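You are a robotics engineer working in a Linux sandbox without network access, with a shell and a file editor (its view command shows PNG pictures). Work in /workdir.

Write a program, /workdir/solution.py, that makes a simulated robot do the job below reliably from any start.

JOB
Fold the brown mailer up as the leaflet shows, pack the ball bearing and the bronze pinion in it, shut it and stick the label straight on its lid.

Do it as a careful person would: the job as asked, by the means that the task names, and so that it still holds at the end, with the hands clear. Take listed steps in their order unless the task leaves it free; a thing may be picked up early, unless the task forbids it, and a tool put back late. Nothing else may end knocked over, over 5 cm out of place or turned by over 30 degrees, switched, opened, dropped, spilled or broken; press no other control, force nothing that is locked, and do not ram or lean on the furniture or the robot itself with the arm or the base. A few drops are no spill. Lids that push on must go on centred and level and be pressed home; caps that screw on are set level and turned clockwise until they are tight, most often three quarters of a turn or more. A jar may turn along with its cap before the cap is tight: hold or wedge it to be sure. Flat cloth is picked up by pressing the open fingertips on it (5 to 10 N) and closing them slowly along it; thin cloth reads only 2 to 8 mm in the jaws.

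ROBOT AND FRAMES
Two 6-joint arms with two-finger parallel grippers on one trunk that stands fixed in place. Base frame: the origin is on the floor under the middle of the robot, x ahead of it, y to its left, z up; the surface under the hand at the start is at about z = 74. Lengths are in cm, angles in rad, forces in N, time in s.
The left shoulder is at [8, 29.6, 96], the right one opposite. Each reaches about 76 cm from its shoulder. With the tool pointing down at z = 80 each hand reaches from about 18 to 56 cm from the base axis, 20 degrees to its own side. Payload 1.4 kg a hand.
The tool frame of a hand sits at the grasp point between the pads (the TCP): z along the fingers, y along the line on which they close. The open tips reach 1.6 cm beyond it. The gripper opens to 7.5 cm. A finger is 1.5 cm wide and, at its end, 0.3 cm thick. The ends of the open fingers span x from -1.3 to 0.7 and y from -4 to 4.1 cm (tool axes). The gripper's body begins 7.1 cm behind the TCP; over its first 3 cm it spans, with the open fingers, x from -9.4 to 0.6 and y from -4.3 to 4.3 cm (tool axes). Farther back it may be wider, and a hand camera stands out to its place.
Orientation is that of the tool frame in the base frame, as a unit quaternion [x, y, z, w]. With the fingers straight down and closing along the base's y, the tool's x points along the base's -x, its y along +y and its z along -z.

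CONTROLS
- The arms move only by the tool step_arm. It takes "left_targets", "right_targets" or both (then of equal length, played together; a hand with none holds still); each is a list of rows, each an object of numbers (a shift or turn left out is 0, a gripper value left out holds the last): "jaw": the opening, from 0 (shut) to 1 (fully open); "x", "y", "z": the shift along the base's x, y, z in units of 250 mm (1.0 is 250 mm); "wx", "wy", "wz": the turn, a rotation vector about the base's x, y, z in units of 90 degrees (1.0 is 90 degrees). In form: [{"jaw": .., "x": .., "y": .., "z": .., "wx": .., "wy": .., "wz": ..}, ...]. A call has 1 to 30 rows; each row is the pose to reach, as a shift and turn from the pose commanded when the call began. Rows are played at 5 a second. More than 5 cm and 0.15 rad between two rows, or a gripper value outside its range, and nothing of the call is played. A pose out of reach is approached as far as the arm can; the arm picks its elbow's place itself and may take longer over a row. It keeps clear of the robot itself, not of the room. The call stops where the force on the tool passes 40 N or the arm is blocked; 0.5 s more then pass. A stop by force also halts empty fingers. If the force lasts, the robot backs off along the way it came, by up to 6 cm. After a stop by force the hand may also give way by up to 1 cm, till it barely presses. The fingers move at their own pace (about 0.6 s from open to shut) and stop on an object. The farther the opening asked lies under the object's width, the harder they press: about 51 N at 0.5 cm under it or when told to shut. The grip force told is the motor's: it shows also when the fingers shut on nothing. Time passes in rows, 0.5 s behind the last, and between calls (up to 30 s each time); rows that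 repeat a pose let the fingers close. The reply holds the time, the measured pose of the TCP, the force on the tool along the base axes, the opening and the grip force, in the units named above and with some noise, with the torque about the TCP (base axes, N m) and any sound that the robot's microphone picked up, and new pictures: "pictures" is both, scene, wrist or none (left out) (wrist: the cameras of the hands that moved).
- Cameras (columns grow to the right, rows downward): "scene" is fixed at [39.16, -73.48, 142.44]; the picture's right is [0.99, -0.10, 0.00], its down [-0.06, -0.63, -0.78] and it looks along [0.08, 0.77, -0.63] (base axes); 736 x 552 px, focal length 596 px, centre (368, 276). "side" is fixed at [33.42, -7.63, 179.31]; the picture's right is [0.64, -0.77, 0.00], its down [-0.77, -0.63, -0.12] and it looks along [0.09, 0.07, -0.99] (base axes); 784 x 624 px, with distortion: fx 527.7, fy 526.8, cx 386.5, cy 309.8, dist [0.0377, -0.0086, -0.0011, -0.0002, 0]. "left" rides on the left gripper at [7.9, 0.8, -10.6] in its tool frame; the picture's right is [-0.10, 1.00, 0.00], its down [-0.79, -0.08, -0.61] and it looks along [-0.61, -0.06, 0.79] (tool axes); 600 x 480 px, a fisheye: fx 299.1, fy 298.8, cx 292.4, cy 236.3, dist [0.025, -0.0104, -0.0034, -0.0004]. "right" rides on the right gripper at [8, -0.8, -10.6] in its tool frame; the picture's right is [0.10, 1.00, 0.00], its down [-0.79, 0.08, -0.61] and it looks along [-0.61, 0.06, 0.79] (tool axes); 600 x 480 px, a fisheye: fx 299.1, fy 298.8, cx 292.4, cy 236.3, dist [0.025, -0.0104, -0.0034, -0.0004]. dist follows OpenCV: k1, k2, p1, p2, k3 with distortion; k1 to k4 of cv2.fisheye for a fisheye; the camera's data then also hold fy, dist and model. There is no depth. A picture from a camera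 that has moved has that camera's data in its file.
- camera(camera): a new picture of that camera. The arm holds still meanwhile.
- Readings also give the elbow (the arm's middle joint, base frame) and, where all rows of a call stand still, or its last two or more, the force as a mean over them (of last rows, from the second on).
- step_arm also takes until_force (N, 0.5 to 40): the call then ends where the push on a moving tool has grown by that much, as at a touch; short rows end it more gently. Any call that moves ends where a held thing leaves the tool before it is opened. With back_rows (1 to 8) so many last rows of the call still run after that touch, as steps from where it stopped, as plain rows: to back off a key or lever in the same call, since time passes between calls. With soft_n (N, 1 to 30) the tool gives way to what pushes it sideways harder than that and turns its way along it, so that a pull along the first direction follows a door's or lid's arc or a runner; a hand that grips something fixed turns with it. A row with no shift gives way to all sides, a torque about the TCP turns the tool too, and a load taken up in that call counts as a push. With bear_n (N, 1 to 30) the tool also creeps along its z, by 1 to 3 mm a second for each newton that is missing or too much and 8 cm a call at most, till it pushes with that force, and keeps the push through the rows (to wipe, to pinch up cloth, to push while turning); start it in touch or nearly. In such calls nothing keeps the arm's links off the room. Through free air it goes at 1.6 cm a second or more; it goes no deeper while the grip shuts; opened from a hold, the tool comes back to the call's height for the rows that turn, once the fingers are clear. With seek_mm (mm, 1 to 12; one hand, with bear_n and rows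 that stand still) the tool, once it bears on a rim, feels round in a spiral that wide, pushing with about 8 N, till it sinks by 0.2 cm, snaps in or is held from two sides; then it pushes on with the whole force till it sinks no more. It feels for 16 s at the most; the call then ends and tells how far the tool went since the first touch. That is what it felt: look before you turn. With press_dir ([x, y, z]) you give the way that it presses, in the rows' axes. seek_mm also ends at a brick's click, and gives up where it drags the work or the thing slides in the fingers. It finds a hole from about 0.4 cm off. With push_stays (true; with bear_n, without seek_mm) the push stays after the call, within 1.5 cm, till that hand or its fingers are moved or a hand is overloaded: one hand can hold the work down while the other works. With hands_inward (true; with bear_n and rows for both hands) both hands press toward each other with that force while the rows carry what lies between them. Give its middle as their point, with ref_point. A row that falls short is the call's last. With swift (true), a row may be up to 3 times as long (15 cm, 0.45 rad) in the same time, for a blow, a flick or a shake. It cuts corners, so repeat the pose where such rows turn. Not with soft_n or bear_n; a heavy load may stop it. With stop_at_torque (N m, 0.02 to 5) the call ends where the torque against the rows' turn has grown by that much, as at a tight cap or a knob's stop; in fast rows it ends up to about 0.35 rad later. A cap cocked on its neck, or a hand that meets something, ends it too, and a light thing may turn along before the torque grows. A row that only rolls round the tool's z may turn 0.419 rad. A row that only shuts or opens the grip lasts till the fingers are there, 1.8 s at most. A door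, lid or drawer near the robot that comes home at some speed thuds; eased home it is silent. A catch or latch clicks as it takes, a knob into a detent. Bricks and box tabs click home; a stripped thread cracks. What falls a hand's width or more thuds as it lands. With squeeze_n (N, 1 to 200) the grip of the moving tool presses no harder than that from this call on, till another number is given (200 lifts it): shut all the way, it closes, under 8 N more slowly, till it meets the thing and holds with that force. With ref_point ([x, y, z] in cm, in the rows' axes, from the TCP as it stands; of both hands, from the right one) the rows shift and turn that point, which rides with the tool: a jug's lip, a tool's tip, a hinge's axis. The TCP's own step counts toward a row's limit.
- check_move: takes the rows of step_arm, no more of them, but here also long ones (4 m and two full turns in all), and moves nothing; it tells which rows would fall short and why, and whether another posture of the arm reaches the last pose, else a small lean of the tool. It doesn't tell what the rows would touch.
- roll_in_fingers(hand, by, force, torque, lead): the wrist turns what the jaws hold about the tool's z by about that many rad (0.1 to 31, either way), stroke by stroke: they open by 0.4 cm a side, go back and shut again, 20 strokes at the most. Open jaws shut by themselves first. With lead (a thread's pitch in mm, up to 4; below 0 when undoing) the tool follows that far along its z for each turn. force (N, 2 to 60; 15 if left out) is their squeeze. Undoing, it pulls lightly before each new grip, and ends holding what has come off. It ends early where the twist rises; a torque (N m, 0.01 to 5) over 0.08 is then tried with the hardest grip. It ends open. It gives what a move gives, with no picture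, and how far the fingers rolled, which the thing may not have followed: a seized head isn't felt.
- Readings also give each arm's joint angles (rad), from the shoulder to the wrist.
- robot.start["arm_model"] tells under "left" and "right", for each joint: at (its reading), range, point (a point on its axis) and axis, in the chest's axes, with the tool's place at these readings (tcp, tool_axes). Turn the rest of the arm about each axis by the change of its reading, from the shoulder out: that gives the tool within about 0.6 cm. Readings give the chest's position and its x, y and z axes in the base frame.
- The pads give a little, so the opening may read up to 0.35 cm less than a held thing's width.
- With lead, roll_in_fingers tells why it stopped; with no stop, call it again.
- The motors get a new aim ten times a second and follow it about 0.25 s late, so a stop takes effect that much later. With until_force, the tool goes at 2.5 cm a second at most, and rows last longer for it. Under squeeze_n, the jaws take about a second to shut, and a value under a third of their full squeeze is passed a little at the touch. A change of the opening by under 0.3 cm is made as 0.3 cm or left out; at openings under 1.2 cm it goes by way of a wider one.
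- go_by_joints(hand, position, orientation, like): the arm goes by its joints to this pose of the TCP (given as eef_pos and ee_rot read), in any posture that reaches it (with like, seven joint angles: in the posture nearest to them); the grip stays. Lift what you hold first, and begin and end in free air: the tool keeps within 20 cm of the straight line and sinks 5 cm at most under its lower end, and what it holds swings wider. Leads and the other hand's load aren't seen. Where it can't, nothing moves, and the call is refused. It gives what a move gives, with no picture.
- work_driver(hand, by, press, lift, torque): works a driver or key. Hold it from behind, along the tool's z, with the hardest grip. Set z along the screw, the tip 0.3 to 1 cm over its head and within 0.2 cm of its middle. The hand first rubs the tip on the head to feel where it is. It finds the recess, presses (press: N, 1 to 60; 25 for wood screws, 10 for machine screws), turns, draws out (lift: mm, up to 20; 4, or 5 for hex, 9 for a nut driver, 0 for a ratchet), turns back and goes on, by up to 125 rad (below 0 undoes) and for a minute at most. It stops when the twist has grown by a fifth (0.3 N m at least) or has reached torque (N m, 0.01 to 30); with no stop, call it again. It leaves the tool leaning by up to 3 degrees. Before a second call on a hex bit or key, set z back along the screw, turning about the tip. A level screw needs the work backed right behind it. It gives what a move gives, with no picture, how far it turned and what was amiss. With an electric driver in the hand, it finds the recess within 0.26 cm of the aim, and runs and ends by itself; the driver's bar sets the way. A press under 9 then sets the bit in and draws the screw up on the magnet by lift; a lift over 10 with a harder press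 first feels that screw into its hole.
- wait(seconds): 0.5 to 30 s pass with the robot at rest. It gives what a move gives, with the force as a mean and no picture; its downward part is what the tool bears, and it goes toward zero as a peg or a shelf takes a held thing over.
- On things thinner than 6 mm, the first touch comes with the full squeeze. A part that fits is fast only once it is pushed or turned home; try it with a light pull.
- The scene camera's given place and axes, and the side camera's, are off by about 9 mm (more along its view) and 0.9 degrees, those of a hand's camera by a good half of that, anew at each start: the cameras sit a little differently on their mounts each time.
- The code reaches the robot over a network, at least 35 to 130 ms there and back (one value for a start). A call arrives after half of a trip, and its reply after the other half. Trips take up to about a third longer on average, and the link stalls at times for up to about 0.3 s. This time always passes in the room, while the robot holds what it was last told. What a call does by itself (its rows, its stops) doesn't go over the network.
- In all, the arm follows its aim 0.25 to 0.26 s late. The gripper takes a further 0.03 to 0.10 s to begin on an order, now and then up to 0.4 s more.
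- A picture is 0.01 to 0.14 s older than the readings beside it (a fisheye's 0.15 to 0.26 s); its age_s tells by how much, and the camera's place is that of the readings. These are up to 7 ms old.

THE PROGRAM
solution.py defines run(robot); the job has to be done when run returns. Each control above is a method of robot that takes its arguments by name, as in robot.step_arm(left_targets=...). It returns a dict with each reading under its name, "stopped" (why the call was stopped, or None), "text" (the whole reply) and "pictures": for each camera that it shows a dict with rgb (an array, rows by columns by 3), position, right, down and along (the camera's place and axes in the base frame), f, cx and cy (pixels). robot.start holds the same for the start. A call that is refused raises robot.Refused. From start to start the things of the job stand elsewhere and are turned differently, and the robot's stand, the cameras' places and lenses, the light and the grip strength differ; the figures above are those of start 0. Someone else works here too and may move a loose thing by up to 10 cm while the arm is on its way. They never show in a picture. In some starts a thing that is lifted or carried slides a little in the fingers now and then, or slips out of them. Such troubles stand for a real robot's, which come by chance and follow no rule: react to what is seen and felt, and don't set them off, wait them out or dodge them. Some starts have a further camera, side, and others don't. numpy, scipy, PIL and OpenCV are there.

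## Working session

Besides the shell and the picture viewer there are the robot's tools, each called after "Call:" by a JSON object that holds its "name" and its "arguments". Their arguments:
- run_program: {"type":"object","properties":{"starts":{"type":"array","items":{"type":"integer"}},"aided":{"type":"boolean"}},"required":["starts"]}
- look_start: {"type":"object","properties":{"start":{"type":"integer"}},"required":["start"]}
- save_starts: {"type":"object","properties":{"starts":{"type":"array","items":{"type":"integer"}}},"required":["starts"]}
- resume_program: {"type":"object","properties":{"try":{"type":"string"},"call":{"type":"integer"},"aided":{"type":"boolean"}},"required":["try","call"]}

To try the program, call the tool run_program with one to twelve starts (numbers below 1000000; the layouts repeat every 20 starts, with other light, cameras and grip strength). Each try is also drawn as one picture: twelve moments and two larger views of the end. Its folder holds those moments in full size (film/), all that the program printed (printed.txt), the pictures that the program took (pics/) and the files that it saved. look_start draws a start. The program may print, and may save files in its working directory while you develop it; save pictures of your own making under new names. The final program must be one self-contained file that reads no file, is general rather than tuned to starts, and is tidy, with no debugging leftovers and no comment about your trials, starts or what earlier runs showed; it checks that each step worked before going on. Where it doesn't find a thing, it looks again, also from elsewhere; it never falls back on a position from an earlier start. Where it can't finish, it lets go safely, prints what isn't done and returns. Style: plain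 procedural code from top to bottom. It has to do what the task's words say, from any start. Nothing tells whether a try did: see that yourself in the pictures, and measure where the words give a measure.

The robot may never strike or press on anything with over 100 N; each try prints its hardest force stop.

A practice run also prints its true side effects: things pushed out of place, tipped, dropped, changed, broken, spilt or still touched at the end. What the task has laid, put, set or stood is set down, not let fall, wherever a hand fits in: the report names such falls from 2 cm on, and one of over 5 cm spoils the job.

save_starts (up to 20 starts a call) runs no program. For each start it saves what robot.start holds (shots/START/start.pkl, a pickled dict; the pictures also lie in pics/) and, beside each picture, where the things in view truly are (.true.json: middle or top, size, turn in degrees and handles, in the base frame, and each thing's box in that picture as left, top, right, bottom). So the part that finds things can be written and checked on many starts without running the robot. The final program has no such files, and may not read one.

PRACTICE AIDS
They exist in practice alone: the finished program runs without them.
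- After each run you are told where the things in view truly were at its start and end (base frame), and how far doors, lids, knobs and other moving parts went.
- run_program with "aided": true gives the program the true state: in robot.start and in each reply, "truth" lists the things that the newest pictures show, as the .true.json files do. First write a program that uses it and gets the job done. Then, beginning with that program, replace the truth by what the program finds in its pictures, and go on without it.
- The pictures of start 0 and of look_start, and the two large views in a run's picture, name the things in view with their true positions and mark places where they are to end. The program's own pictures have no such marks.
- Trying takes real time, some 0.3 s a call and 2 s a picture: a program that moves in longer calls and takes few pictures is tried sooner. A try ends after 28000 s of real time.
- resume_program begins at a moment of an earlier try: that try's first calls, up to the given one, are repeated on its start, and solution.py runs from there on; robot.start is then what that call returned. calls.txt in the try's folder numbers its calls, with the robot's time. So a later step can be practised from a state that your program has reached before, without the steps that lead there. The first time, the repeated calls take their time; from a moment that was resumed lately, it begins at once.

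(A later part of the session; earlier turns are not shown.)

View /workdir/my/sc_0.png

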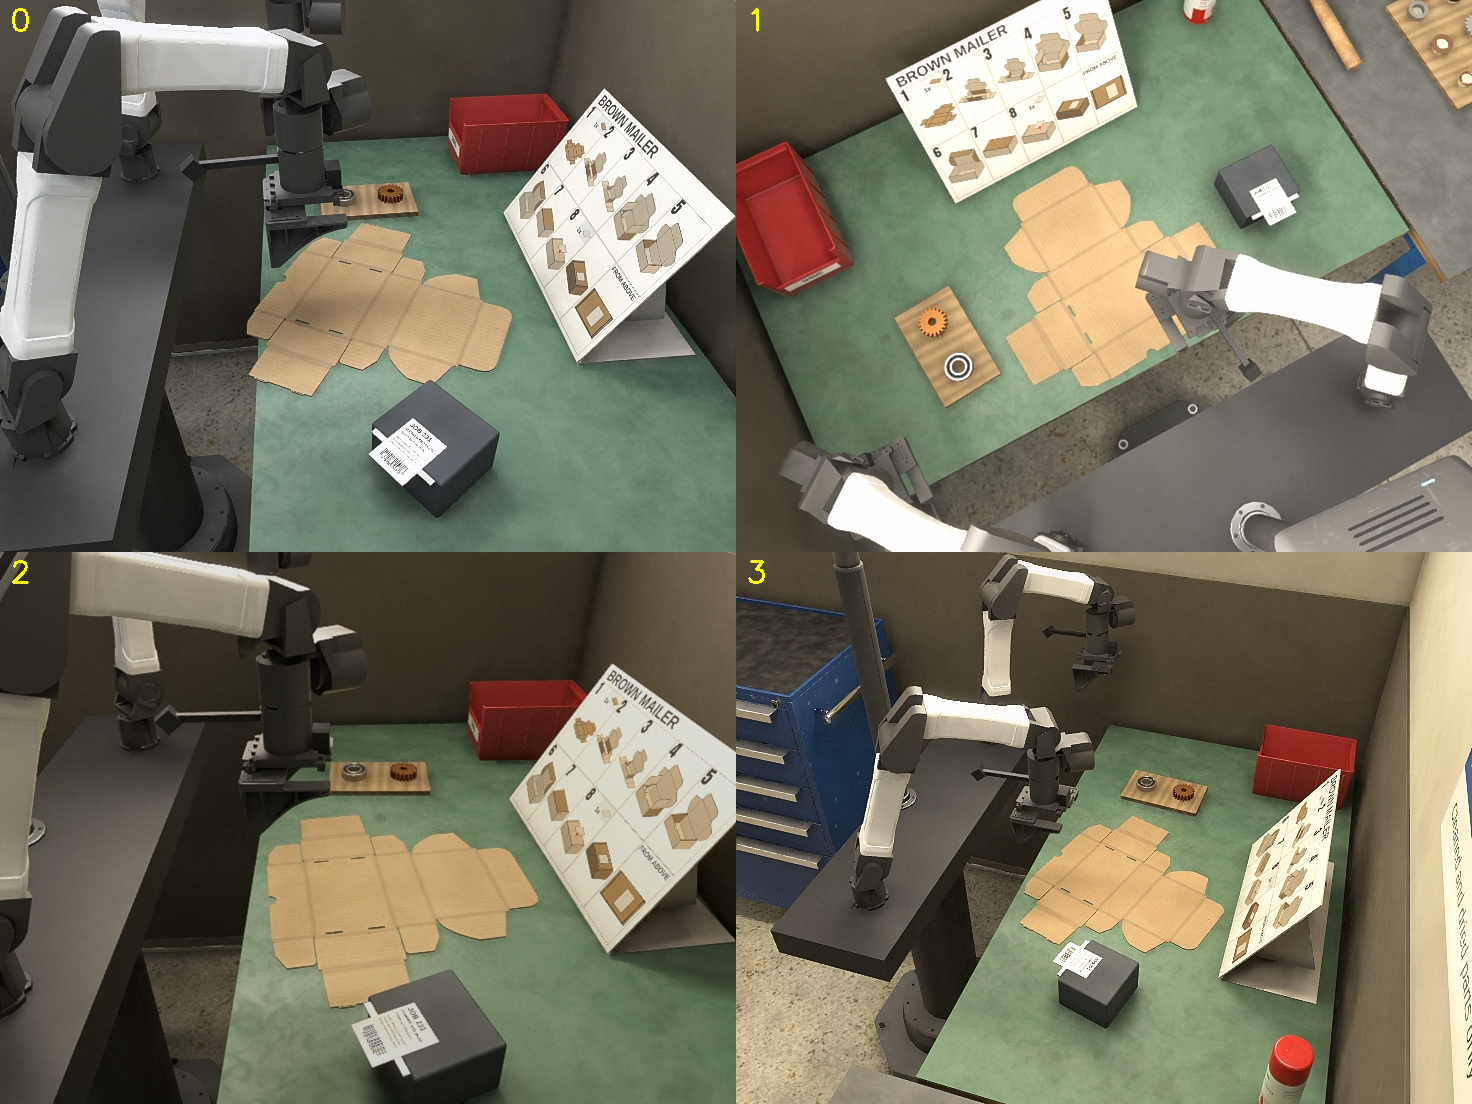

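View /workdir/my/sc_4.png

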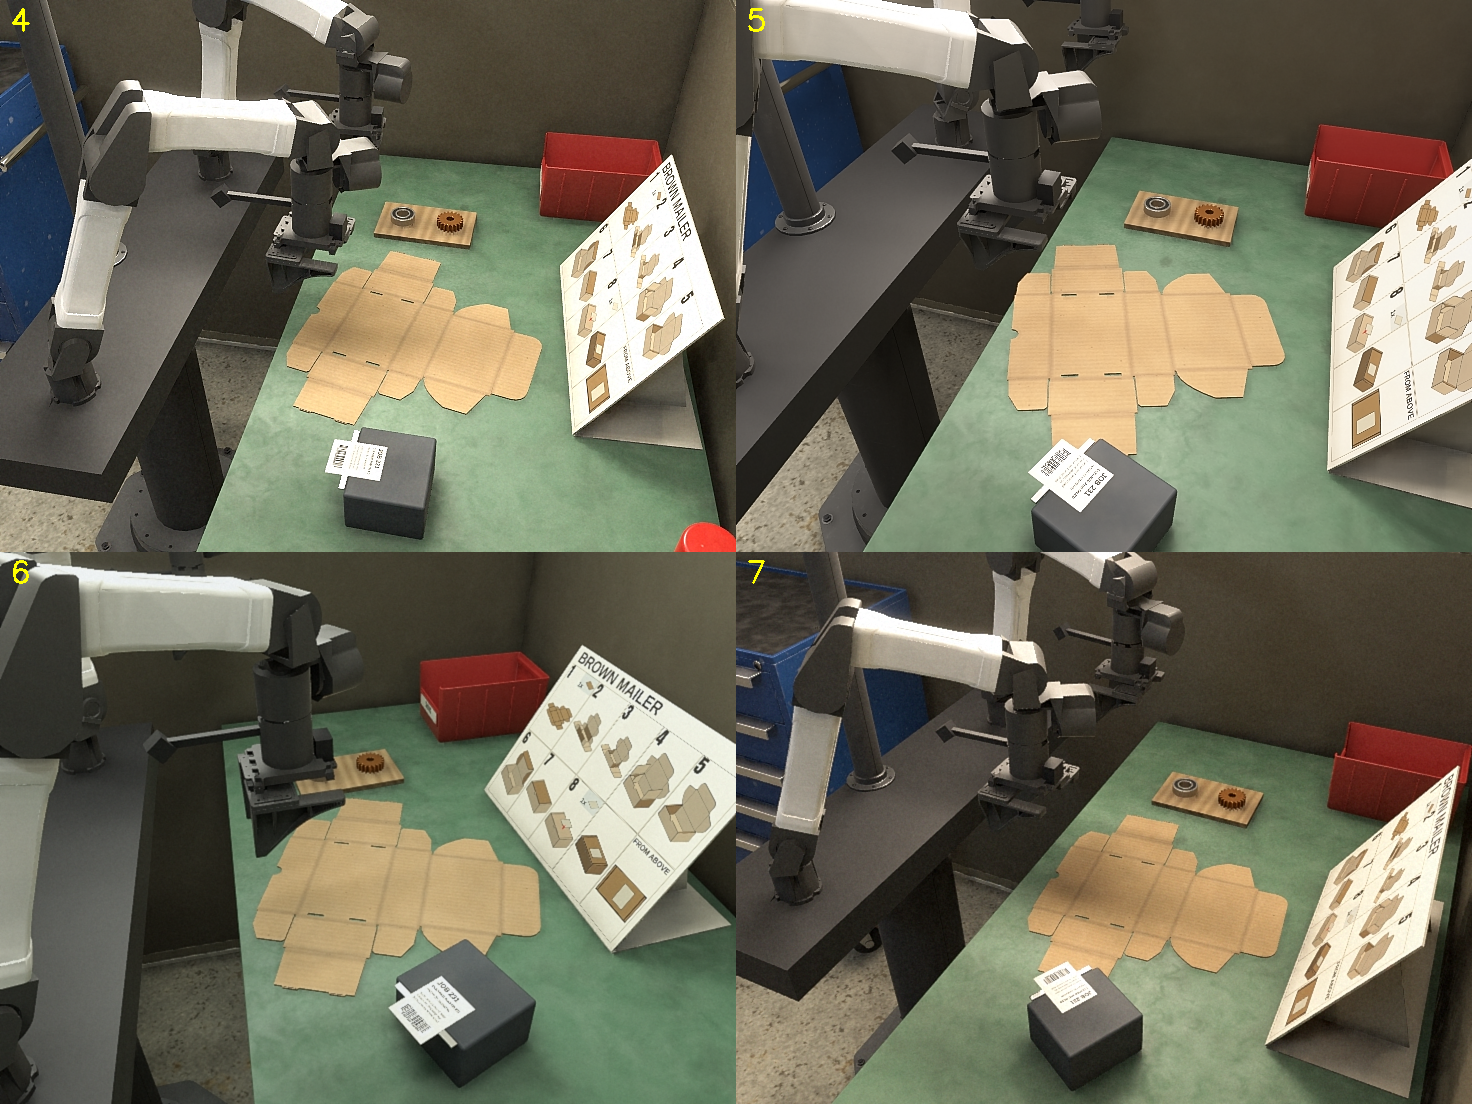

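```bash
cd /workdir; python3 -c "
import json,glob,pickle,numpy as np
np.set_printoptions(precision=2,suppress=True)
acc={}
for i in range(20):
    th={}
    for f in glob.glob(f'shots/{i}/pics/*.true.json'):
        for t in json.load(open(f))['things']: th[t['name']]=t
    m=th['brown mailer']; c=np.array(m['centre'])
    a=np.array(th['brown mailer front wall']['axis'] if 'brown mailer front wall' in th else [-np.cos(np.radians(m['yaw'])),-np.sin(np.radians(m['yaw'])),0])
    y=np.radians(m['yaw']+90); R=np.array([[np.cos(y),-np.sin(y),0],[np.sin(y),np.cos(y),0],[0,0,1]])
    for n,t in th.items():
        if 'moves' in t:
            acc.setdefault(n,[]).append(np.r_[R.T@(np.array(t['centre'])-c),R.T@(np.array(t['pivot'])-c),R.T@np.array(t['axis']),R.T@(np.array(t.get('handles',[c])[0])-c),t['shut_open']])
for n,v in sorted(acc.items()):
    v=np.array(v).mean(0); print(f'{n[13:]:20s}',len(acc[n]),'c',v[:2],'piv',v[3:5],'ax',v[6:8],'h',v[9:11],v[12:])
"

```

```text
back wall            15 c [ 8.97 -0.01] piv [ 5.89 -0.01] ax [-0. -1.] h [0. 0.] [90.  0.]
front wall           20 c [-8.92 -0.01] piv [-5.89 -0.  ] ax [-0.  1.] h [0. 0.] [90.  0.]
left back ear        2 c [ 8.77 11.62] piv [8.99 8.98] ax [1.01 0.  ] h [ 8.38 13.73] [90.  0.]
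left front ear       20 c [-8.82 11.62] piv [-9.01  8.99] ax [1. 0.] h [-8.43 13.69] [90.  0.]
left inner wall      7 c [-0.03 19.14] piv [-0.04 16.11] ax [1. 0.] h [-0.03 21.35] [90.  0.]
left outer wall      19 c [-0.   12.41] piv [-0.    9.33] ax [1. 0.] h [0. 0.] [90.  0.]
left wall top        16 c [-0.01 15.79] piv [-0.01 15.44] ax [1. 0.] h [0. 0.] [90.  0.]
lid                  1 c [17.74 -0.07] piv [11.96 -0.03] ax [-0.01 -1.  ] h [0. 0.] [90.  0.]
right back ear       19 c [  8.82 -11.61] piv [ 9.03 -8.99] ax [-1. -0.] h [  8.43 -13.69] [90.  0.]
right front ear      20 c [ -8.81 -11.61] piv [-9.02 -8.99] ax [-1. -0.] h [ -8.42 -13.69] [90.  0.]
right inner wall     20 c [  0.01 -19.11] piv [  0.   -16.12] ax [-1. -0.] h [  0.01 -21.34] [90.  0.]
right lid wing       5 c [ 17.84 -10.44] piv [17.56 -8.23] ax [-1.  0.] h [ 19.04 -12.6 ] [90.  0.]
right outer wall     20 c [  0.02 -12.41] piv [ 0.02 -9.32] ax [-1. -0.] h [0. 0.] [90.  0.]
right wall top       20 c [  0.01 -15.78] piv [  0.01 -15.42] ax [-1. -0.] h [0. 0.] [90.  0.]
```

```bash
cd /workdir; cat > my/lib0.py <<'EOF'
import numpy as np, cv2, json, time
from scipy.spatial.transform import Rotation as Rot
np.set_printoptions(precision=2, suppress=True, linewidth=200)
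DOWN = np.diag([-1.0, 1.0, -1.0])
S = {}
def rz(d): return Rot.from_euler('z', d, degrees=True).as_matrix()
def ry(d): return Rot.from_euler('y', d, degrees=True).as_matrix()
def rx(d): return Rot.from_euler('x', d, degrees=True).as_matrix()
def pose(h, r=None):
    r = r or S['last']
    return np.array(r[h+'_eef_pos'], float), Rot.from_quat(r[h+'_ee_rot']).as_matrix()
def init(robot):
    S['robot'] = robot; S['last'] = robot.start
    S['cmd'] = {h: pose(h) for h in ('left', 'right')}
def rows_to(h, p, R, n, jaw=None):
    p0, R0 = S['cmd'][h]
    d = np.array(p, float) - p0; w = Rot.from_matrix(R @ R0.T).as_rotvec()
    out = []
    for k in range(1, n+1):
        a = k/n
        row = dict(zip(('x','y','z','wx','wy','wz'), map(float, np.r_[d*a/25, w*a/(np.pi/2)])))
        if jaw is not None: row['jaw'] = jaw
        out.append(row)
    return out
def move(left=None, right=None, step=3.0, hold=0, **kw):
    tg = {h: t for h, t in (('left', left), ('right', right)) if t is not None}
    n = 1
    for h, t in tg.items():
        p0, R0 = S['cmd'][h]
        n = max(n, int(np.ceil(np.linalg.norm(np.array(t[0])-p0)/step)), int(np.ceil(Rot.from_matrix(t[1]@R0.T).magnitude()/0.12)))
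    n = min(n, 30-hold)
    a = {}
    for h, t in tg.items():
        r = rows_to(h, t[0], t[1], n, t[2] if len(t) > 2 else None)
        a[h+'_targets'] = r + [r[-1]]*hold
    r = S['robot'].step_arm(**a, **kw); S['last'] = r
    for h, t in tg.items():
        S['cmd'][h] = (np.array(t[0], float), t[1]) if not r['stopped'] else pose(h)
        p, R = pose(h)
        print(h, 'want', np.array(t[0],float), 'got', p, 'rot err', np.degrees(Rot.from_matrix(R@t[1].T).as_rotvec()), 'F', r[h+'_force'], 'w', r[h+'_width'], r['stopped'])
    return r
def truth(r): return {t['name']: t for t in r.get('truth', [])}
EOF
cat my/lib0.py > solution.py; cat >> solution.py <<'EOF'
def run(robot):
    init(robot)
    print(type(robot.start['truth']), robot.start.keys())
    r = move(left=([30,40,100],DOWN), right=([30,-40,100],DOWN), pictures='both')
    print(r['text'])
    for t in r['truth']: print(t)
    r = robot.camera(camera='side')
    print(r.keys())
    for t in r['truth']: print(t)
    r = move(right=([45,-12,102],DOWN))
    for y in (-12,-2,8):
        r = move(right=([62,y,100],ry(-50)@DOWN), pictures='both', hold=2)
        print(r['text'])
    r = move(right=([50,0,92],DOWN), pictures='both', hold=2)
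    for t in r['truth']: print(t)
EOF
```

```text
(no output)
```

Call:
{"name": "run_program", "arguments": {"starts": [2], "aided": true}}

```text
start 2: the program ran to its end; ended at 14 s after 7 calls; force stops 0; side effects: none; picture: runs/002_start2/film.png
truly, at the start (base frame, cm): brown mailer middle [43.0, -0.7, 74.1], turned -83.0 degrees; ball bearing middle [45.4, 35.4, 76.0], turned -93.0 degrees; brown mailer inside top [43.4, -0.7, 74.3], turned -83.0 degrees; bronze pinion middle [55.4, 35.0, 76.0], turned -93.0 degrees; label middle [47.3, -33.3, 81.5], turned -70.0 degrees; brown mailer right front ear middle [35.6, -13.3, 74.1], turned to -0.0 degrees (shut 90.0, open 0.0); brown mailer front wall middle [34.1, -1.8, 74.1], turned to 0.0 degrees (shut 90.0, open 0.0); brown mailer right outer wall middle [44.4, -13.0, 74.1], turned to -0.0 degrees (shut 90.0, open 0.0); brown mailer right wall top middle [44.8, -16.4, 74.1], turned to 0.0 degrees (shut 90.0, open 0.0); brown mailer right inner wall middle [45.2, -19.7, 74.1], turned to 0.0 degrees (shut 90.0, open 0.0); brown mailer left front ear middle [32.9, 9.8, 74.1], turned to -0.0 degrees (shut 90.0, open 0.0); brown mailer right back ear middle [53.1, -11.2, 74.1], turned to 0.0 degrees (shut 90.0, open 0.0); brown mailer back wall middle [51.9, 0.3, 74.1], turned to -0.0 degrees (shut 90.0, open 0.0); brown mailer left outer wall middle [41.5, 11.6, 74.1], turned to -0.0 degrees (shut 90.0, open 0.0); label feeder middle [51.5, -31.7, 77.7], turned -70.0 degrees; brown mailer left wall top middle [41.1, 15.0, 74.1], turned to 0.0 degrees (shut 90.0, open 0.0)
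truly, at the end (base frame, cm): brown mailer middle [43.0, -0.7, 74.1], turned -83.0 degrees; ball bearing middle [45.4, 35.4, 76.0], turned -93.0 degrees; brown mailer inside top [43.4, -0.7, 74.3], turned -83.0 degrees; bronze pinion middle [55.4, 35.0, 76.0], turned -93.0 degrees; label middle [47.3, -33.3, 81.5], turned -70.0 degrees; brown mailer right outer wall middle [44.4, -13.0, 74.1], turned to -0.0 degrees (shut 90.0, open 0.0); brown mailer right wall top middle [44.8, -16.4, 74.1], turned to 0.0 degrees (shut 90.0, open 0.0); brown mailer right inner wall middle [45.2, -19.7, 74.1], turned to 0.0 degrees (shut 90.0, open 0.0); brown mailer right front ear middle [35.6, -13.3, 74.1], turned to -0.0 degrees (shut 90.0, open 0.0); brown mailer right back ear middle [53.1, -11.2, 74.1], turned to 0.0 degrees (shut 90.0, open 0.0); brown mailer front wall middle [34.1, -1.8, 74.1], turned to 0.0 degrees (shut 90.0, open 0.0); brown mailer back wall middle [51.9, 0.3, 74.1], turned to -0.0 degrees (shut 90.0, open 0.0); brown mailer right lid wing middle [61.9, -9.0, 74.1], turned to 0.0 degrees (shut 90.0, open 0.0); label feeder middle [51.5, -31.7, 77.7], turned -70.0 degrees; brown mailer lid middle [60.6, 1.4, 74.1], turned to -0.0 degrees (shut 90.0, open 0.0); brown mailer left outer wall middle [41.5, 11.6, 74.1], turned to -0.0 degrees (shut 90.0, open 0.0)
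truly, parts that move: brown mailer right front ear turns from 90 (shut) to 0 (open) degrees: -0 at the start, -0 to -0 on the way, -0 at the end; brown mailer front wall turns from 90 (shut) to 0 (open) degrees: 0 at the start, 0 to 0 on the way, 0 at the end; brown mailer right outer wall turns from 90 (shut) to 0 (open) degrees: -0 at the start, -0 to -0 on the way, -0 at the end; brown mailer right wall top turns from 90 (shut) to 0 (open) degrees: 0 at the start, 0 to 0 on the way, 0 at the end; brown mailer right inner wall turns from 90 (shut) to 0 (open) degrees: 0 at the start, 0 to 0 on the way, 0 at the end; brown mailer left front ear turns from 90 (shut) to 0 (open) degrees: -0 at the start, -0 to -0 on the way, -0 at the end; brown mailer right back ear turns from 90 (shut) to 0 (open) degrees: 0 at the start, 0 to 0 on the way, 0 at the end; brown mailer back wall turns from 90 (shut) to 0 (open) degrees: -0 at the start, -0 to -0 on the way, -0 at the end
.0, 'tilt': 0, 'foot_top_z': [75.2, 76.8]}
{'name': 'brown mailer inside', 'top': [43.4, -0.7, 74.3], 'size': [14.2, 9.1], 'yaw': -83.0}
{'name': 'bronze pinion', 'centre': [55.4, 35.0, 76.0], 'size': [5.5, 5.5, 1.7], 'yaw': -93.0, 'tilt': 0, 'foot_top_z': [75.2, 76.9]}
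{'name': 'label', 'centre': [47.3, -33.3, 81.5], 'size': [5.7, 7.6, 0.0], 'yaw': -70.0, 'tilt': 0, 'foot_top_z': [81.5, 81.6]}
{'name': 'brown mailer right outer wall', 'centre': [44.4, -13.0, 74.1], 'moves': 'turns', 'axis': [-0.99, -0.12, 0.0], 'pivot': [44.1, -10.0, 74.1], 'now': -0.0, 'shut_open': [90.0, 0.0]}
{'name': 'brown mailer right wall top', 'centre': [44.8, -16.4, 74.1], 'moves': 'turns', 'axis': [-0.99, -0.12, 0.0], 'pivot': [44.8, -16.0, 74.1], 'now': 0.0, 'shut_open': [90.0, 0.0]}
{'name': 'brown mailer right inner wall', 'centre': [45.2, -19.7, 74.1], 'handles': [[45.5, -21.9, 74.1]], 'moves': 'turns', 'axis': [-0.99, -0.12, 0.0], 'pivot': [44.9, -16.7, 74.1], 'now': 0.0, 'shut_open': [90.0, 0.0]}
{'name': 'brown mailer right front ear', 'centre': [35.6, -13.3, 74.1], 'handles': [[36.2, -15.3, 74.1]], 'moves': 'turns', 'axis': [-0.99, -0.12, 0.0], 'pivot': [35.1, -10.7, 74.1], 'now': -0.0, 'shut_open': [90.0, 0.0]}
{'name': 'brown mailer right back ear', 'centre': [53.1, -11.2, 74.1], 'handles': [[53.0, -13.3, 74.1]], 'moves': 'turns', 'axis': [-0.99, -0.12, 0.0], 'pivot': [53.0, -8.6, 74.1], 'now': 0.0, 'shut_open': [90.0, 0.0]}
{'name': 'brown mailer front wall', 'centre': [34.1, -1.8, 74.1], 'moves': 'turns', 'axis': [-0.12, 0.99, 0.0], 'pivot': [37.1, -1.4, 74.1], 'now': 0.0, 'shut_open': [90.0, 0.0]}
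{'name': 'brown mailer back wall', 'centre': [51.9, 0.3, 74.1], 'moves': 'turns', 'axis': [0.12, -0.99, 0.0], 'pivot': [48.8, 0.0, 74.1], 'now': -0.0, 'shut_open': [90.0, 0.0]}
{'name': 'brown mailer right lid wing', 'centre': [61.9, -9.0, 74.1], 'handles': [[63.4, -11.0, 74.1]], 'moves': 'turns', 'axis': [-0.99, -0.12, 0.0], 'pivot': [61.4, -6.8, 74.1], 'now': 0.0, 'shut_open': [90.0, 0.0]}
{'name': 'label feeder', 'centre': [51.5, -31.7, 77.7], 'size': [12.0, 11.8, 7.5], 'yaw': -70.0, 'tilt': 0, 'foot_top_z': [74.0, 81.5]}
{'name': 'brown mailer lid', 'centre': [60.6, 1.4, 74.1], 'moves': 'turns', 'axis': [0.12, -0.99, 0.0], 'pivot': [54.9, 0.7, 74.1], 'now': -0.0, 'shut_open': [90.0, 0.0]}
{'name': 'brown mailer left outer wall', 'centre': [41.5, 11.6, 74.1], 'moves': 'turns', 'axis': [0.99, 0.12, 0.0], 'pivot': [41.9, 8.6, 74.1], 'now': -0.0, 'shut_open': [90.0, 0.0]}
```

```bash
cd /workdir; ls runs/002_start2 runs/002_start2/*/; grep -v "^{'name" runs/002_start2/printed.txt | cut -c1-250 | head -90; cat runs/002_start2/calls.txt | cut -c1-200
```

```text
runs/002_start2:
calls.txt
film
film.png
pics
printed.txt
solution.py

runs/002_start2/film/:
00_0s.png
01_3s.png
02_3s.png
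03_8s.png
04_8s.png
05_9s.png
06_9s.png
07_11s.png
08_11s.png
09_14s.png
10_14s.png
11_14s.png

runs/002_start2/pics/:
000_left.json
000_left.png
000_right.json
000_right.png
000_scene.json
000_scene.png
000_side.json
000_side.png
001_left.json
001_left.png
001_right.json
001_right.png
001_scene.json
001_scene.png
002_side.json
002_side.png
004_right.json
004_right.png
004_scene.json
004_scene.png
005_right.json
005_right.png
005_scene.json
005_scene.png
006_right.json
006_right.png
006_scene.json
006_scene.png
007_right.json
007_right.png
007_scene.json
007_scene.png
<class 'list'> dict_keys(['stopped', 'text', 't', 'left_eef_pos', 'left_ee_rot', 'left_force', 'left_ft_torque', 'left_width', 'left_grip_force', 'left_joint angles', 'left_elbow', 'right_eef_pos', 'right_ee_rot', 'right_force', 'right_ft_torque', 'r
left want [ 30.  40. 100.] got [29.77 40.05 99.93] rot err [ 0.34 -0.23  0.  ] F [-2.6, 0.2, -0.6] w 7.5 None
right want [ 30. -40. 100.] got [ 29.77 -40.03 100.  ] rot err [-0.34  0.    0.  ] F [-0.4, 0.1, 1.2] w 7.5 None
t: 2.8
left_eef_pos: [29.77, 40.05, 99.93]
left_ee_rot: [0.0, 1.0, 0.003, 0.002]
left_force: [-2.6, 0.2, -0.6]
left_ft_torque: [0.01, -0.03, -0.02]
left_width: 7.5
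left_grip_force: 0.0
left_joint angles: [-0.34, 0.098, 0.0, 1.646, 1.393, 1.576, -0.34]
left_elbow: [10.3, 31.49, 122.3]
right_eef_pos: [29.77, -40.03, 100.0]
right_ee_rot: [0.0, 1.0, -0.003, 0.0]
right_force: [-0.4, 0.1, 1.2]
right_ft_torque: [0.0, -0.03, -0.03]
right_width: 7.5
right_grip_force: 0.1
right_joint angles: [-0.337, 0.101, 0.0, 1.639, 1.398, 1.578, -0.337]
right_elbow: [10.41, -31.5, 122.29]
left joints allow a turn about the tool's z of: [1.745, -2.443]
right joints allow a turn about the tool's z of: [2.443, -1.745]
chest position: [-0.02, -0.01, 96.02]
chest axes: [[1.0, 0.0, 0.0], [0.0, 1.0, 0.0], [0.0, 0.0, 1.0]]
dict_keys(['stopped', 'text', 'taken', 'truth', 'pictures'])
right want [ 45. -12. 102.] got [ 38.91 -23.19 101.09] rot err [ 0.23 -0.46  0.23] F [0.3, -1.3, -0.3] w 7.5 None
right want [ 62. -12. 100.] got [ 56.11 -22.75  99.03] rot err [0.42 0.2  0.45] F [1.3, 0.9, 0.6] w 7.5 None
t: 7.6
left_eef_pos: [29.77, 40.05, 99.93]
left_ee_rot: [0.0, 1.0, 0.003, 0.002]
left_force: [-2.1, -0.3, -1.7]
left_mean force: [-2.33, -0.06, -1.2]
left_ft_torque: [0.02, -0.03, 0.01]
left_width: 7.5
left_grip_force: 0.1
left_joint angles: [-0.34, 0.098, 0.0, 1.646, 1.393, 1.574, -0.34]
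left_elbow: [10.3, 31.49, 122.3]
right_eef_pos: [56.11, -22.75, 99.03]
right_ee_rot: [-0.002, 0.907, 0.005, 0.421]
right_force: [1.3, 0.9, 0.6]
right_mean force: [1.72, 0.74, 0.73]
right_ft_torque: [0.0, 0.03, 0.01]
right_width: 7.5
right_grip_force: 0.0
right_joint angles: [0.175, 0.316, 0.0, 1.62, 0.342, 1.695, 0.113]
right_elbow: [16.09, -28.2, 121.1]
right joints allow a turn about the tool's z of: [1.92, -2.094]
chest position: [-0.02, -0.01, 96.02]
chest axes: [[1.0, 0.0, 0.0], [0.0, 1.0, 0.0], [0.0, 0.0, 1.0]]
right want [ 62.  -2. 100.] got [ 55.91 -13.16  99.3 ] rot err [ 0.57 -0.57  0.39] F [-2.2, -2.4, -1.1] w 7.5 None
t: 9.4
left_eef_pos: [29.77, 40.05, 99.93]
left_ee_rot: [0.0, 1.0, 0.003, 0.002]
left_force: [-1.6, 0.0, -1.9]
left_mean force: [-2.25, -0.47, -1.42]
left_ft_torque: [0.01, -0.02, -0.05]
left_width: 7.5
left_grip_force: 0.1
left_joint angles: [-0.34, 0.098, 0.0, 1.646, 1.393, 1.574, -0.34]
left_elbow: [10.3, 31.49, 122.3]
right_eef_pos: [55.91, -13.16, 99.3]
right_ee_rot: [-0.001, 0.904, 0.006, 0.427]
right_force: [-2.2, -2.4, -1.1]
right_mean force: [-3.9, -1.91, -1.49]
right_ft_torque: [-0.02, -0.03, 0.02]
right_width: 7.5
right_grip_force: 0.1
right_joint angles: [0.394, 0.41, 0.0, 1.484, 0.401, 1.862, 0.26]
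right_elbow: [17.6, -25.2, 120.21]
right joints allow a turn about the tool's z of: [1.745, -2.269]
chest position: [-0.02, -0.01, 96.02]
chest axes: [[1.0, 0.0, 0.0], [0.0, 1.0, 0.0], [0.0, 0.0, 1.0]]
right want [ 62.   8. 100.] got [55.92 -3.08 99.35] rot err [ 0.57 -0.57  0.39] F [-3.3, -1.9, -1.5] w 7.5 None
t: 11.3
left_eef_pos: [29.77, 40.06, 99.93]
left_ee_rot: [0.0, 1.0, 0.003, 0.002]
left_force: [-2.5, -0.4, -0.4]
left_mean force: [-1.99, -0.17, -1.36]
left_ft_torque: [0.0, -0.05, -0.05]
left_width: 7.5
left_grip_force: 0.1
left_joint angles: [-0.34, 0.098, 0.0, 1.646, 1.393, 1.574, -0.34]
left_elbow: [10.3, 31.49, 122.3]
right_eef_pos: [55.92, -3.08, 99.35]
right_ee_rot: [-0.001, 0.904, 0.006, 0.427]
right_force: [-3.3, -1.9, -1.5]
right_mean force: [-3.85, -3.06, -1.56]
right_ft_torque: [-0.01, -0.03, 0.04]
right_width: 7.5
right_grip_force: 0.1
1 2.8 s step_arm
2 3.0 s camera
3 5.1 s step_arm
4 7.6 s step_arm
5 9.4 s step_arm
6 11.3 s step_arm
7 13.9 s step_arm
```

View /workdir/runs/002_start2/film.png

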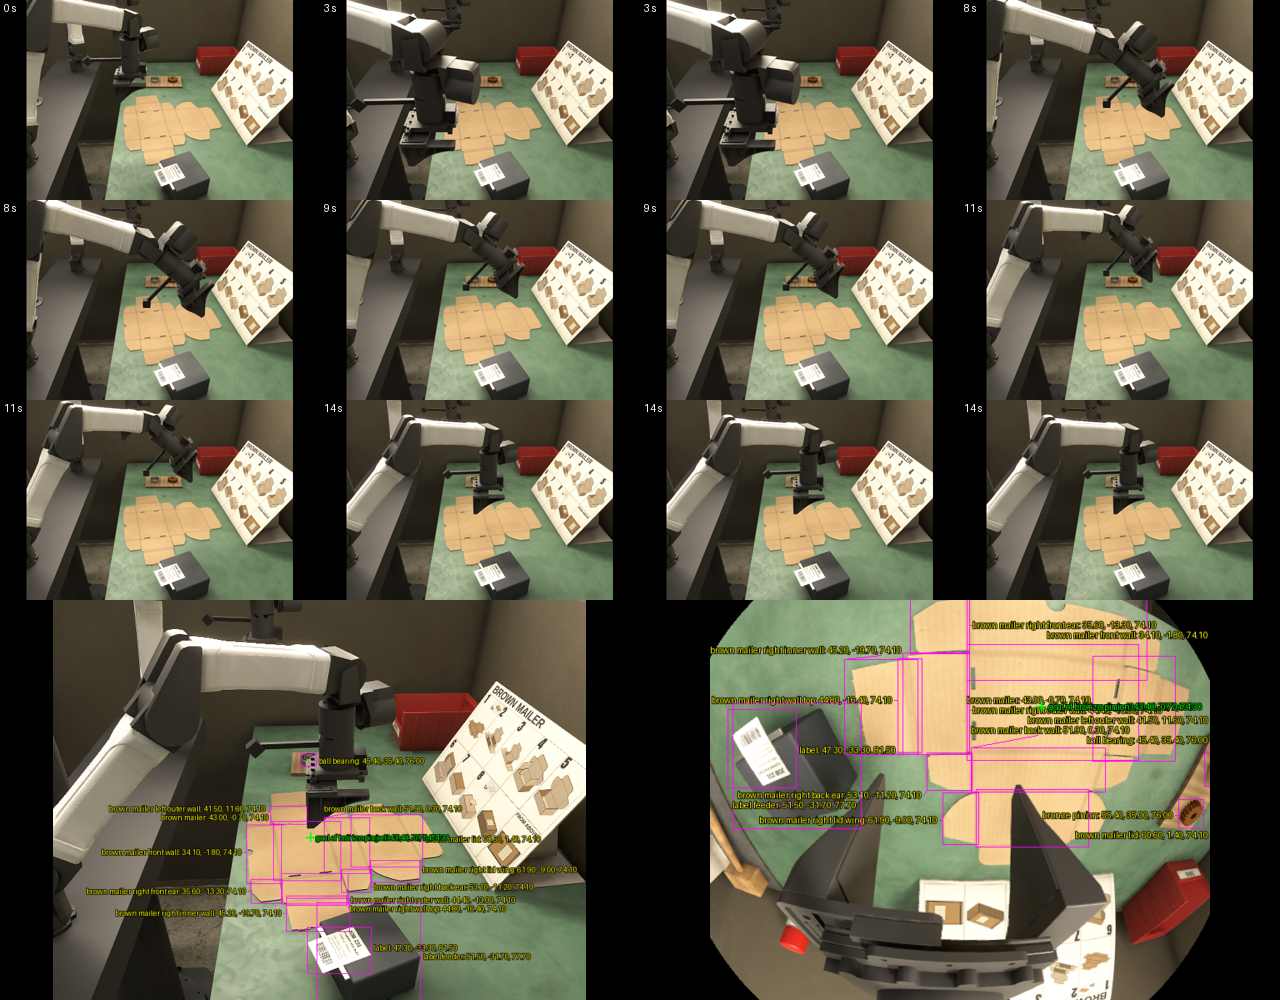

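```bash
cd /workdir; python3 -c "
import cv2,numpy as np
ims=[cv2.imread(f'runs/002_start2/pics/00{i}_right.png')[::-1,::-1] for i in (4,5,6,7)]
cv2.imwrite('my/a.png',np.vstack([np.hstack(ims[:2]),np.hstack(ims[2:])]))
"
```

```text
(no output)
```

View /workdir/my/a.png

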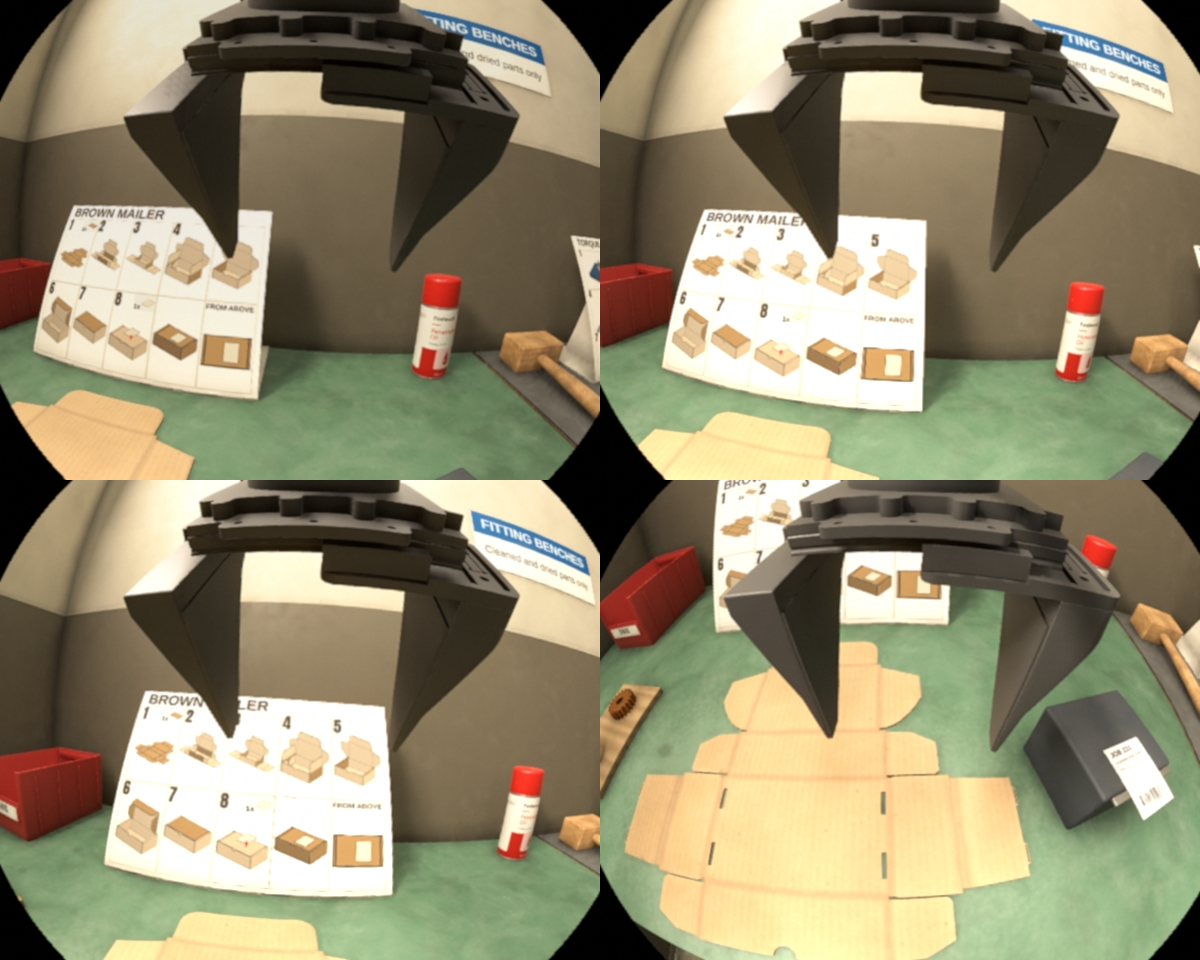

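```bash
cd /workdir; cat my/lib0.py > solution.py; cat >> solution.py <<'EOF'
def run(robot):
    init(robot)
    r = move(right=([45,-15,95],ry(-20)@DOWN))
    print(r['text'])
    r = move(right=([66,-10,98],ry(-60)@DOWN))
    for y,z,x in ((-12,103,78),(-4,103,77),(-12,93,74),(-3,93,73)):
        r = move(right=([x,y,z],rz(10)@ry(-65)@DOWN), pictures='both', hold=3)
    r = move(right=([50,-25,100],ry(-50)@DOWN))
    r = move(left=([45,25,98],ry(-20)@DOWN))
    r = move(left=([66,15,98],ry(-60)@DOWN))
    for y,z,x in ((14,103,78),(6,103,77),(14,93,74),(6,93,73)):
        r = move(left=([x,y,z],rz(-10)@ry(-65)@DOWN), pictures='both', hold=3)
EOF
```

```text
(no output)
```

Call:
{"name": "run_program", "arguments": {"starts": [2]}}

```text
start 2: the program ran to its end; ended at 24 s after 13 calls; force stops 0; side effects: none; picture: runs/003_start2/film.png
truly, at the start (base frame, cm): brown mailer middle [43.0, -0.7, 74.1], turned -83.0 degrees; ball bearing middle [45.4, 35.4, 76.0], turned -93.0 degrees; brown mailer inside top [43.4, -0.7, 74.3], turned -83.0 degrees; bronze pinion middle [55.4, 35.0, 76.0], turned -93.0 degrees; label middle [47.3, -33.3, 81.5], turned -70.0 degrees; brown mailer right front ear middle [35.6, -13.3, 74.1], turned to -0.0 degrees (shut 90.0, open 0.0); brown mailer front wall middle [34.1, -1.8, 74.1], turned to 0.0 degrees (shut 90.0, open 0.0); brown mailer right outer wall middle [44.4, -13.0, 74.1], turned to -0.0 degrees (shut 90.0, open 0.0); brown mailer right wall top middle [44.8, -16.4, 74.1], turned to 0.0 degrees (shut 90.0, open 0.0); brown mailer right inner wall middle [45.2, -19.7, 74.1], turned to 0.0 degrees (shut 90.0, open 0.0); brown mailer left front ear middle [32.9, 9.8, 74.1], turned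 to -0.0 degrees (shut 90.0, open 0.0); brown mailer right back ear middle [53.1, -11.2, 74.1], turned to 0.0 degrees (shut 90.0, open 0.0); brown mailer back wall middle [51.9, 0.3, 74.1], turned to -0.0 degrees (shut 90.0, open 0.0); brown mailer left outer wall middle [41.5, 11.6, 74.1], turned to -0.0 degrees (shut 90.0, open 0.0); label feeder middle [51.5, -31.7, 77.7], turned -70.0 degrees; brown mailer left wall top middle [41.1, 15.0, 74.1], turned to 0.0 degrees (shut 90.0, open 0.0)
truly, at the end (base frame, cm): brown mailer middle [43.0, -0.7, 74.1], turned -83.0 degrees; ball bearing middle [45.4, 35.4, 76.0], turned -93.0 degrees; brown mailer inside top [43.4, -0.7, 74.3], turned -83.0 degrees; bronze pinion middle [55.4, 35.0, 76.0], turned -93.0 degrees; label middle [47.3, -33.3, 81.5], turned -70.0 degrees; brown mailer left lid wing middle [59.5, 11.8, 74.1], turned to 0.0 degrees (shut 90.0, open 0.0); brown mailer tuck flap middle [69.0, 2.4, 74.1], turned to -0.0 degrees (shut 90.0, open 0.0); mailer leaflet middle [86.4, 5.9, 87.3], turned -85.0 degrees; label feeder middle [51.5, -31.7, 77.7], turned -70.0 degrees; brown mailer lid middle [60.6, 1.4, 74.1], turned to -0.0 degrees (shut 90.0, open 0.0); brown mailer left back ear middle [50.4, 11.9, 74.1], turned to 0.0 degrees (shut 90.0, open 0.0); brown mailer right inner wall middle [45.2, -19.7, 74.1], turned to 0.0 degrees (shut 90.0, open 0.0); brown mailer back wall middle [51.9, 0.3, 74.1], turned to -0.0 degrees (shut 90.0, open 0.0); brown mailer right wall top middle [44.8, -16.4, 74.1], turned to 0.0 degrees (shut 90.0, open 0.0); brown mailer right lid wing middle [61.9, -9.0, 74.1], turned to 0.0 degrees (shut 90.0, open 0.0); brown mailer right outer wall middle [44.4, -13.0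, 74.1], turned to -0.0 degrees (shut 90.0, open 0.0)
truly, parts that move: brown mailer right front ear turns from 90 (shut) to 0 (open) degrees: -0 at the start, -0 to -0 on the way, -0 at the end; brown mailer front wall turns from 90 (shut) to 0 (open) degrees: 0 at the start, 0 to 0 on the way, 0 at the end; brown mailer right outer wall turns from 90 (shut) to 0 (open) degrees: -0 at the start, -0 to -0 on the way, -0 at the end; brown mailer right wall top turns from 90 (shut) to 0 (open) degrees: 0 at the start, 0 to 0 on the way, 0 at the end; brown mailer right inner wall turns from 90 (shut) to 0 (open) degrees: 0 at the start, 0 to 0 on the way, 0 at the end; brown mailer left front ear turns from 90 (shut) to 0 (open) degrees: -0 at the start, -0 to -0 on the way, -0 at the end; brown mailer right back ear turns from 90 (shut) to 0 (open) degrees: 0 at the start, 0 to 0 on the way, 0 at the end; brown mailer back wall turns from 90 (shut) to 0 (open) degrees: -0 at the start, -0 to -0 on the way, -0 at the end
right want [ 45. -15.  95.] got [ 44.38 -14.95  95.12] rot err [0.32 0.55 0.17] F [-2.6, -1.1, -0.6] w 7.5 None
t: 1.6
left_eef_pos: [24.24, 48.69, 98.31]
left_ee_rot: [-0.001, 1.0, 0.007, 0.001]
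left_force: [0.0, 0.8, -0.2]
left_ft_torque: [-0.04, 0.0, 0.02]
left_width: 7.5
left_grip_force: 0.0
left_joint angles: [-0.686, 0.072, 0.0, 1.738, 1.321, 1.58, -0.684]
left_elbow: [8.99, 32.49, 122.28]
right_eef_pos: [44.38, -14.95, 95.12]
right_ee_rot: [-0.001, 0.986, 0.003, 0.169]
right_force: [-2.6, -1.1, -0.6]
right_ft_torque: [0.06, 0.04, -0.02]
right_width: 7.5
right_grip_force: 0.1
right_joint angles: [0.384, 0.407, 0.0, 1.443, 0.976, 1.691, 0.363]
right_elbow: [17.5, -25.28, 120.3]
right joints allow a turn about the tool's z of: [1.745, -2.443]
chest position: [-0.02, -0.01, 96.02]
chest axes: [[1.0, 0.0, 0.0], [0.0, 1.0, 0.0], [0.0, 0.0, 1.0]]
right want [ 66. -10.  98.] got [ 65.57 -10.3   98.01] rot err [ 0.02  0.67 -0.26] F [-6.9, -2.9, -1.2] w 7.5 None
right want [ 78. -12. 103.] got [ 72.06 -11.   101.03] rot err [ 0.23  1.78 -5.27] F [-2.8, -1.0, -0.3] w 7.5 None
right want [ 77.  -4. 103.] got [ 71.97 -10.57 101.38] rot err [ 0.39  1.48 -5.05] F [-1.0, -0.8, 0.1] w 7.5 None
right want [ 74. -12.  93.] got [ 68.69 -18.19  89.23] rot err [-0.36  3.84 -5.26] F [4.4, 0.5, -0.8] w 7.5 None
right want [73. -3. 93.] got [67.72 -9.26 91.07] rot err [ 0.14  1.87 -4.5 ] F [-3.9, -2.4, 0.2] w 7.5 None
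right want [ 50. -25. 100.] got [ 45.29 -31.16  97.6 ] rot err [-1.21  1.9  -4.99] F [2.6, 0.8, 0.3] w 7.5 None
left want [45. 25. 98.] got [44.4  25.18 97.99] rot err [-0.05  0.55 -0.36] F [-4.2, 0.6, -2.9] w 7.5 None
left want [66. 15. 98.] got [65.57 15.39 98.13] rot err [-0.21  0.92  0.14] F [-6.6, 2.7, -1.7] w 7.5 None
left want [ 78.  14. 103.] got [ 73.07  14.54 100.74] rot err [0.13 2.52 4.37] F [-2.4, 1.0, -0.3] w 7.5 None
left want [ 77.   6. 103.] got [72.51 13.05 99.54] rot err [0.9  4.05 3.81] F [1.0, 0.6, -1.6] w 7.5 None
left want [74. 14. 93.] got [69.59 20.59 89.87] rot err [0.28 3.17 4.02] F [4.8, -1.9, -0.5] w 7.5 None
left want [73.  6. 93.] got [68.64 12.8  91.44] rot err [0.06 1.18 3.45] F [-2.4, 1.5, 0.4] w 7.5 None
```

```bash
cd /workdir; ls runs/003_start2/pics | grep png | tr '\n' ' '; python3 -c "
import cv2,numpy as np
f=['009_left','010_left','012_left','003_right']
import os
f=['010_left','012_left','003_right','006_right']
ims=[cv2.resize(cv2.imread(f'runs/003_start2/pics/{i}.png')[::-1,::-1][140:,50:550],None,fx=1.8,fy=1.8,interpolation=cv2.INTER_CUBIC) for i in f]
cv2.imwrite('my/a.png',np.vstack([np.hstack(ims[:2]),np.hstack(ims[2:])]))
"
```

```text
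000_left.png 000_right.png 000_scene.png 000_side.png 003_right.png 003_scene.png 004_right.png 004_scene.png 005_right.png 005_scene.png 006_right.png 006_scene.png 011_left.png 011_scene.png 012_left.png 012_scene.png 013_left.png 013_scene.png 014_left.png 014_scene.png [ WARN:0@0.011] global loadsave.cpp:275 findDecoder imread_('runs/003_start2/pics/010_left.png'): can't open/read file: check file path/integrity
Traceback (most recent call last):
  File "<string>", line 6, in <module>
    ims=[cv2.resize(cv2.imread(f'runs/003_start2/pics/{i}.png')[::-1,::-1][140:,50:550],None,fx=1.8,fy=1.8,interpolation=cv2.INTER_CUBIC) for i in f]
                    ~~~~~~~~~~~~~~~~~~~~~~~~~~~~~~~~~~~~~~~~~~~^^^^^^^^^^^
TypeError: 'NoneType' object is not subscriptable
```

View /workdir/my/a.png

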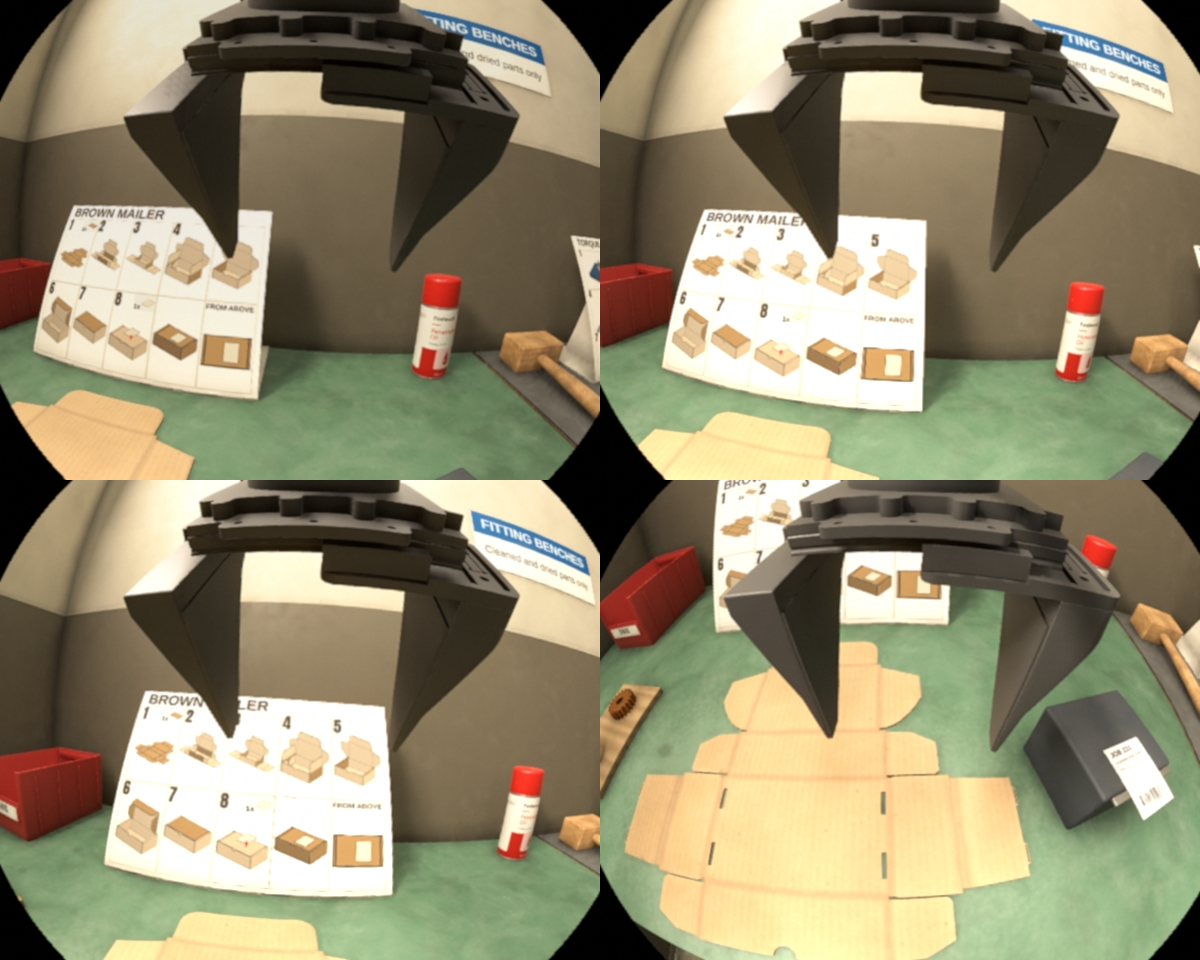

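```bash
cd /workdir; python3 -c "
import cv2,numpy as np
f=['011_left','013_left','003_right','006_right']
ims=[cv2.resize(cv2.imread(f'runs/003_start2/pics/{i}.png')[::-1,::-1][140:,50:550],None,fx=1.8,fy=1.8,interpolation=cv2.INTER_CUBIC) for i in f]
cv2.imwrite('my/b.png',np.vstack([np.hstack(ims[:2]),np.hstack(ims[2:])]))
"
```

```text
(no output)
```

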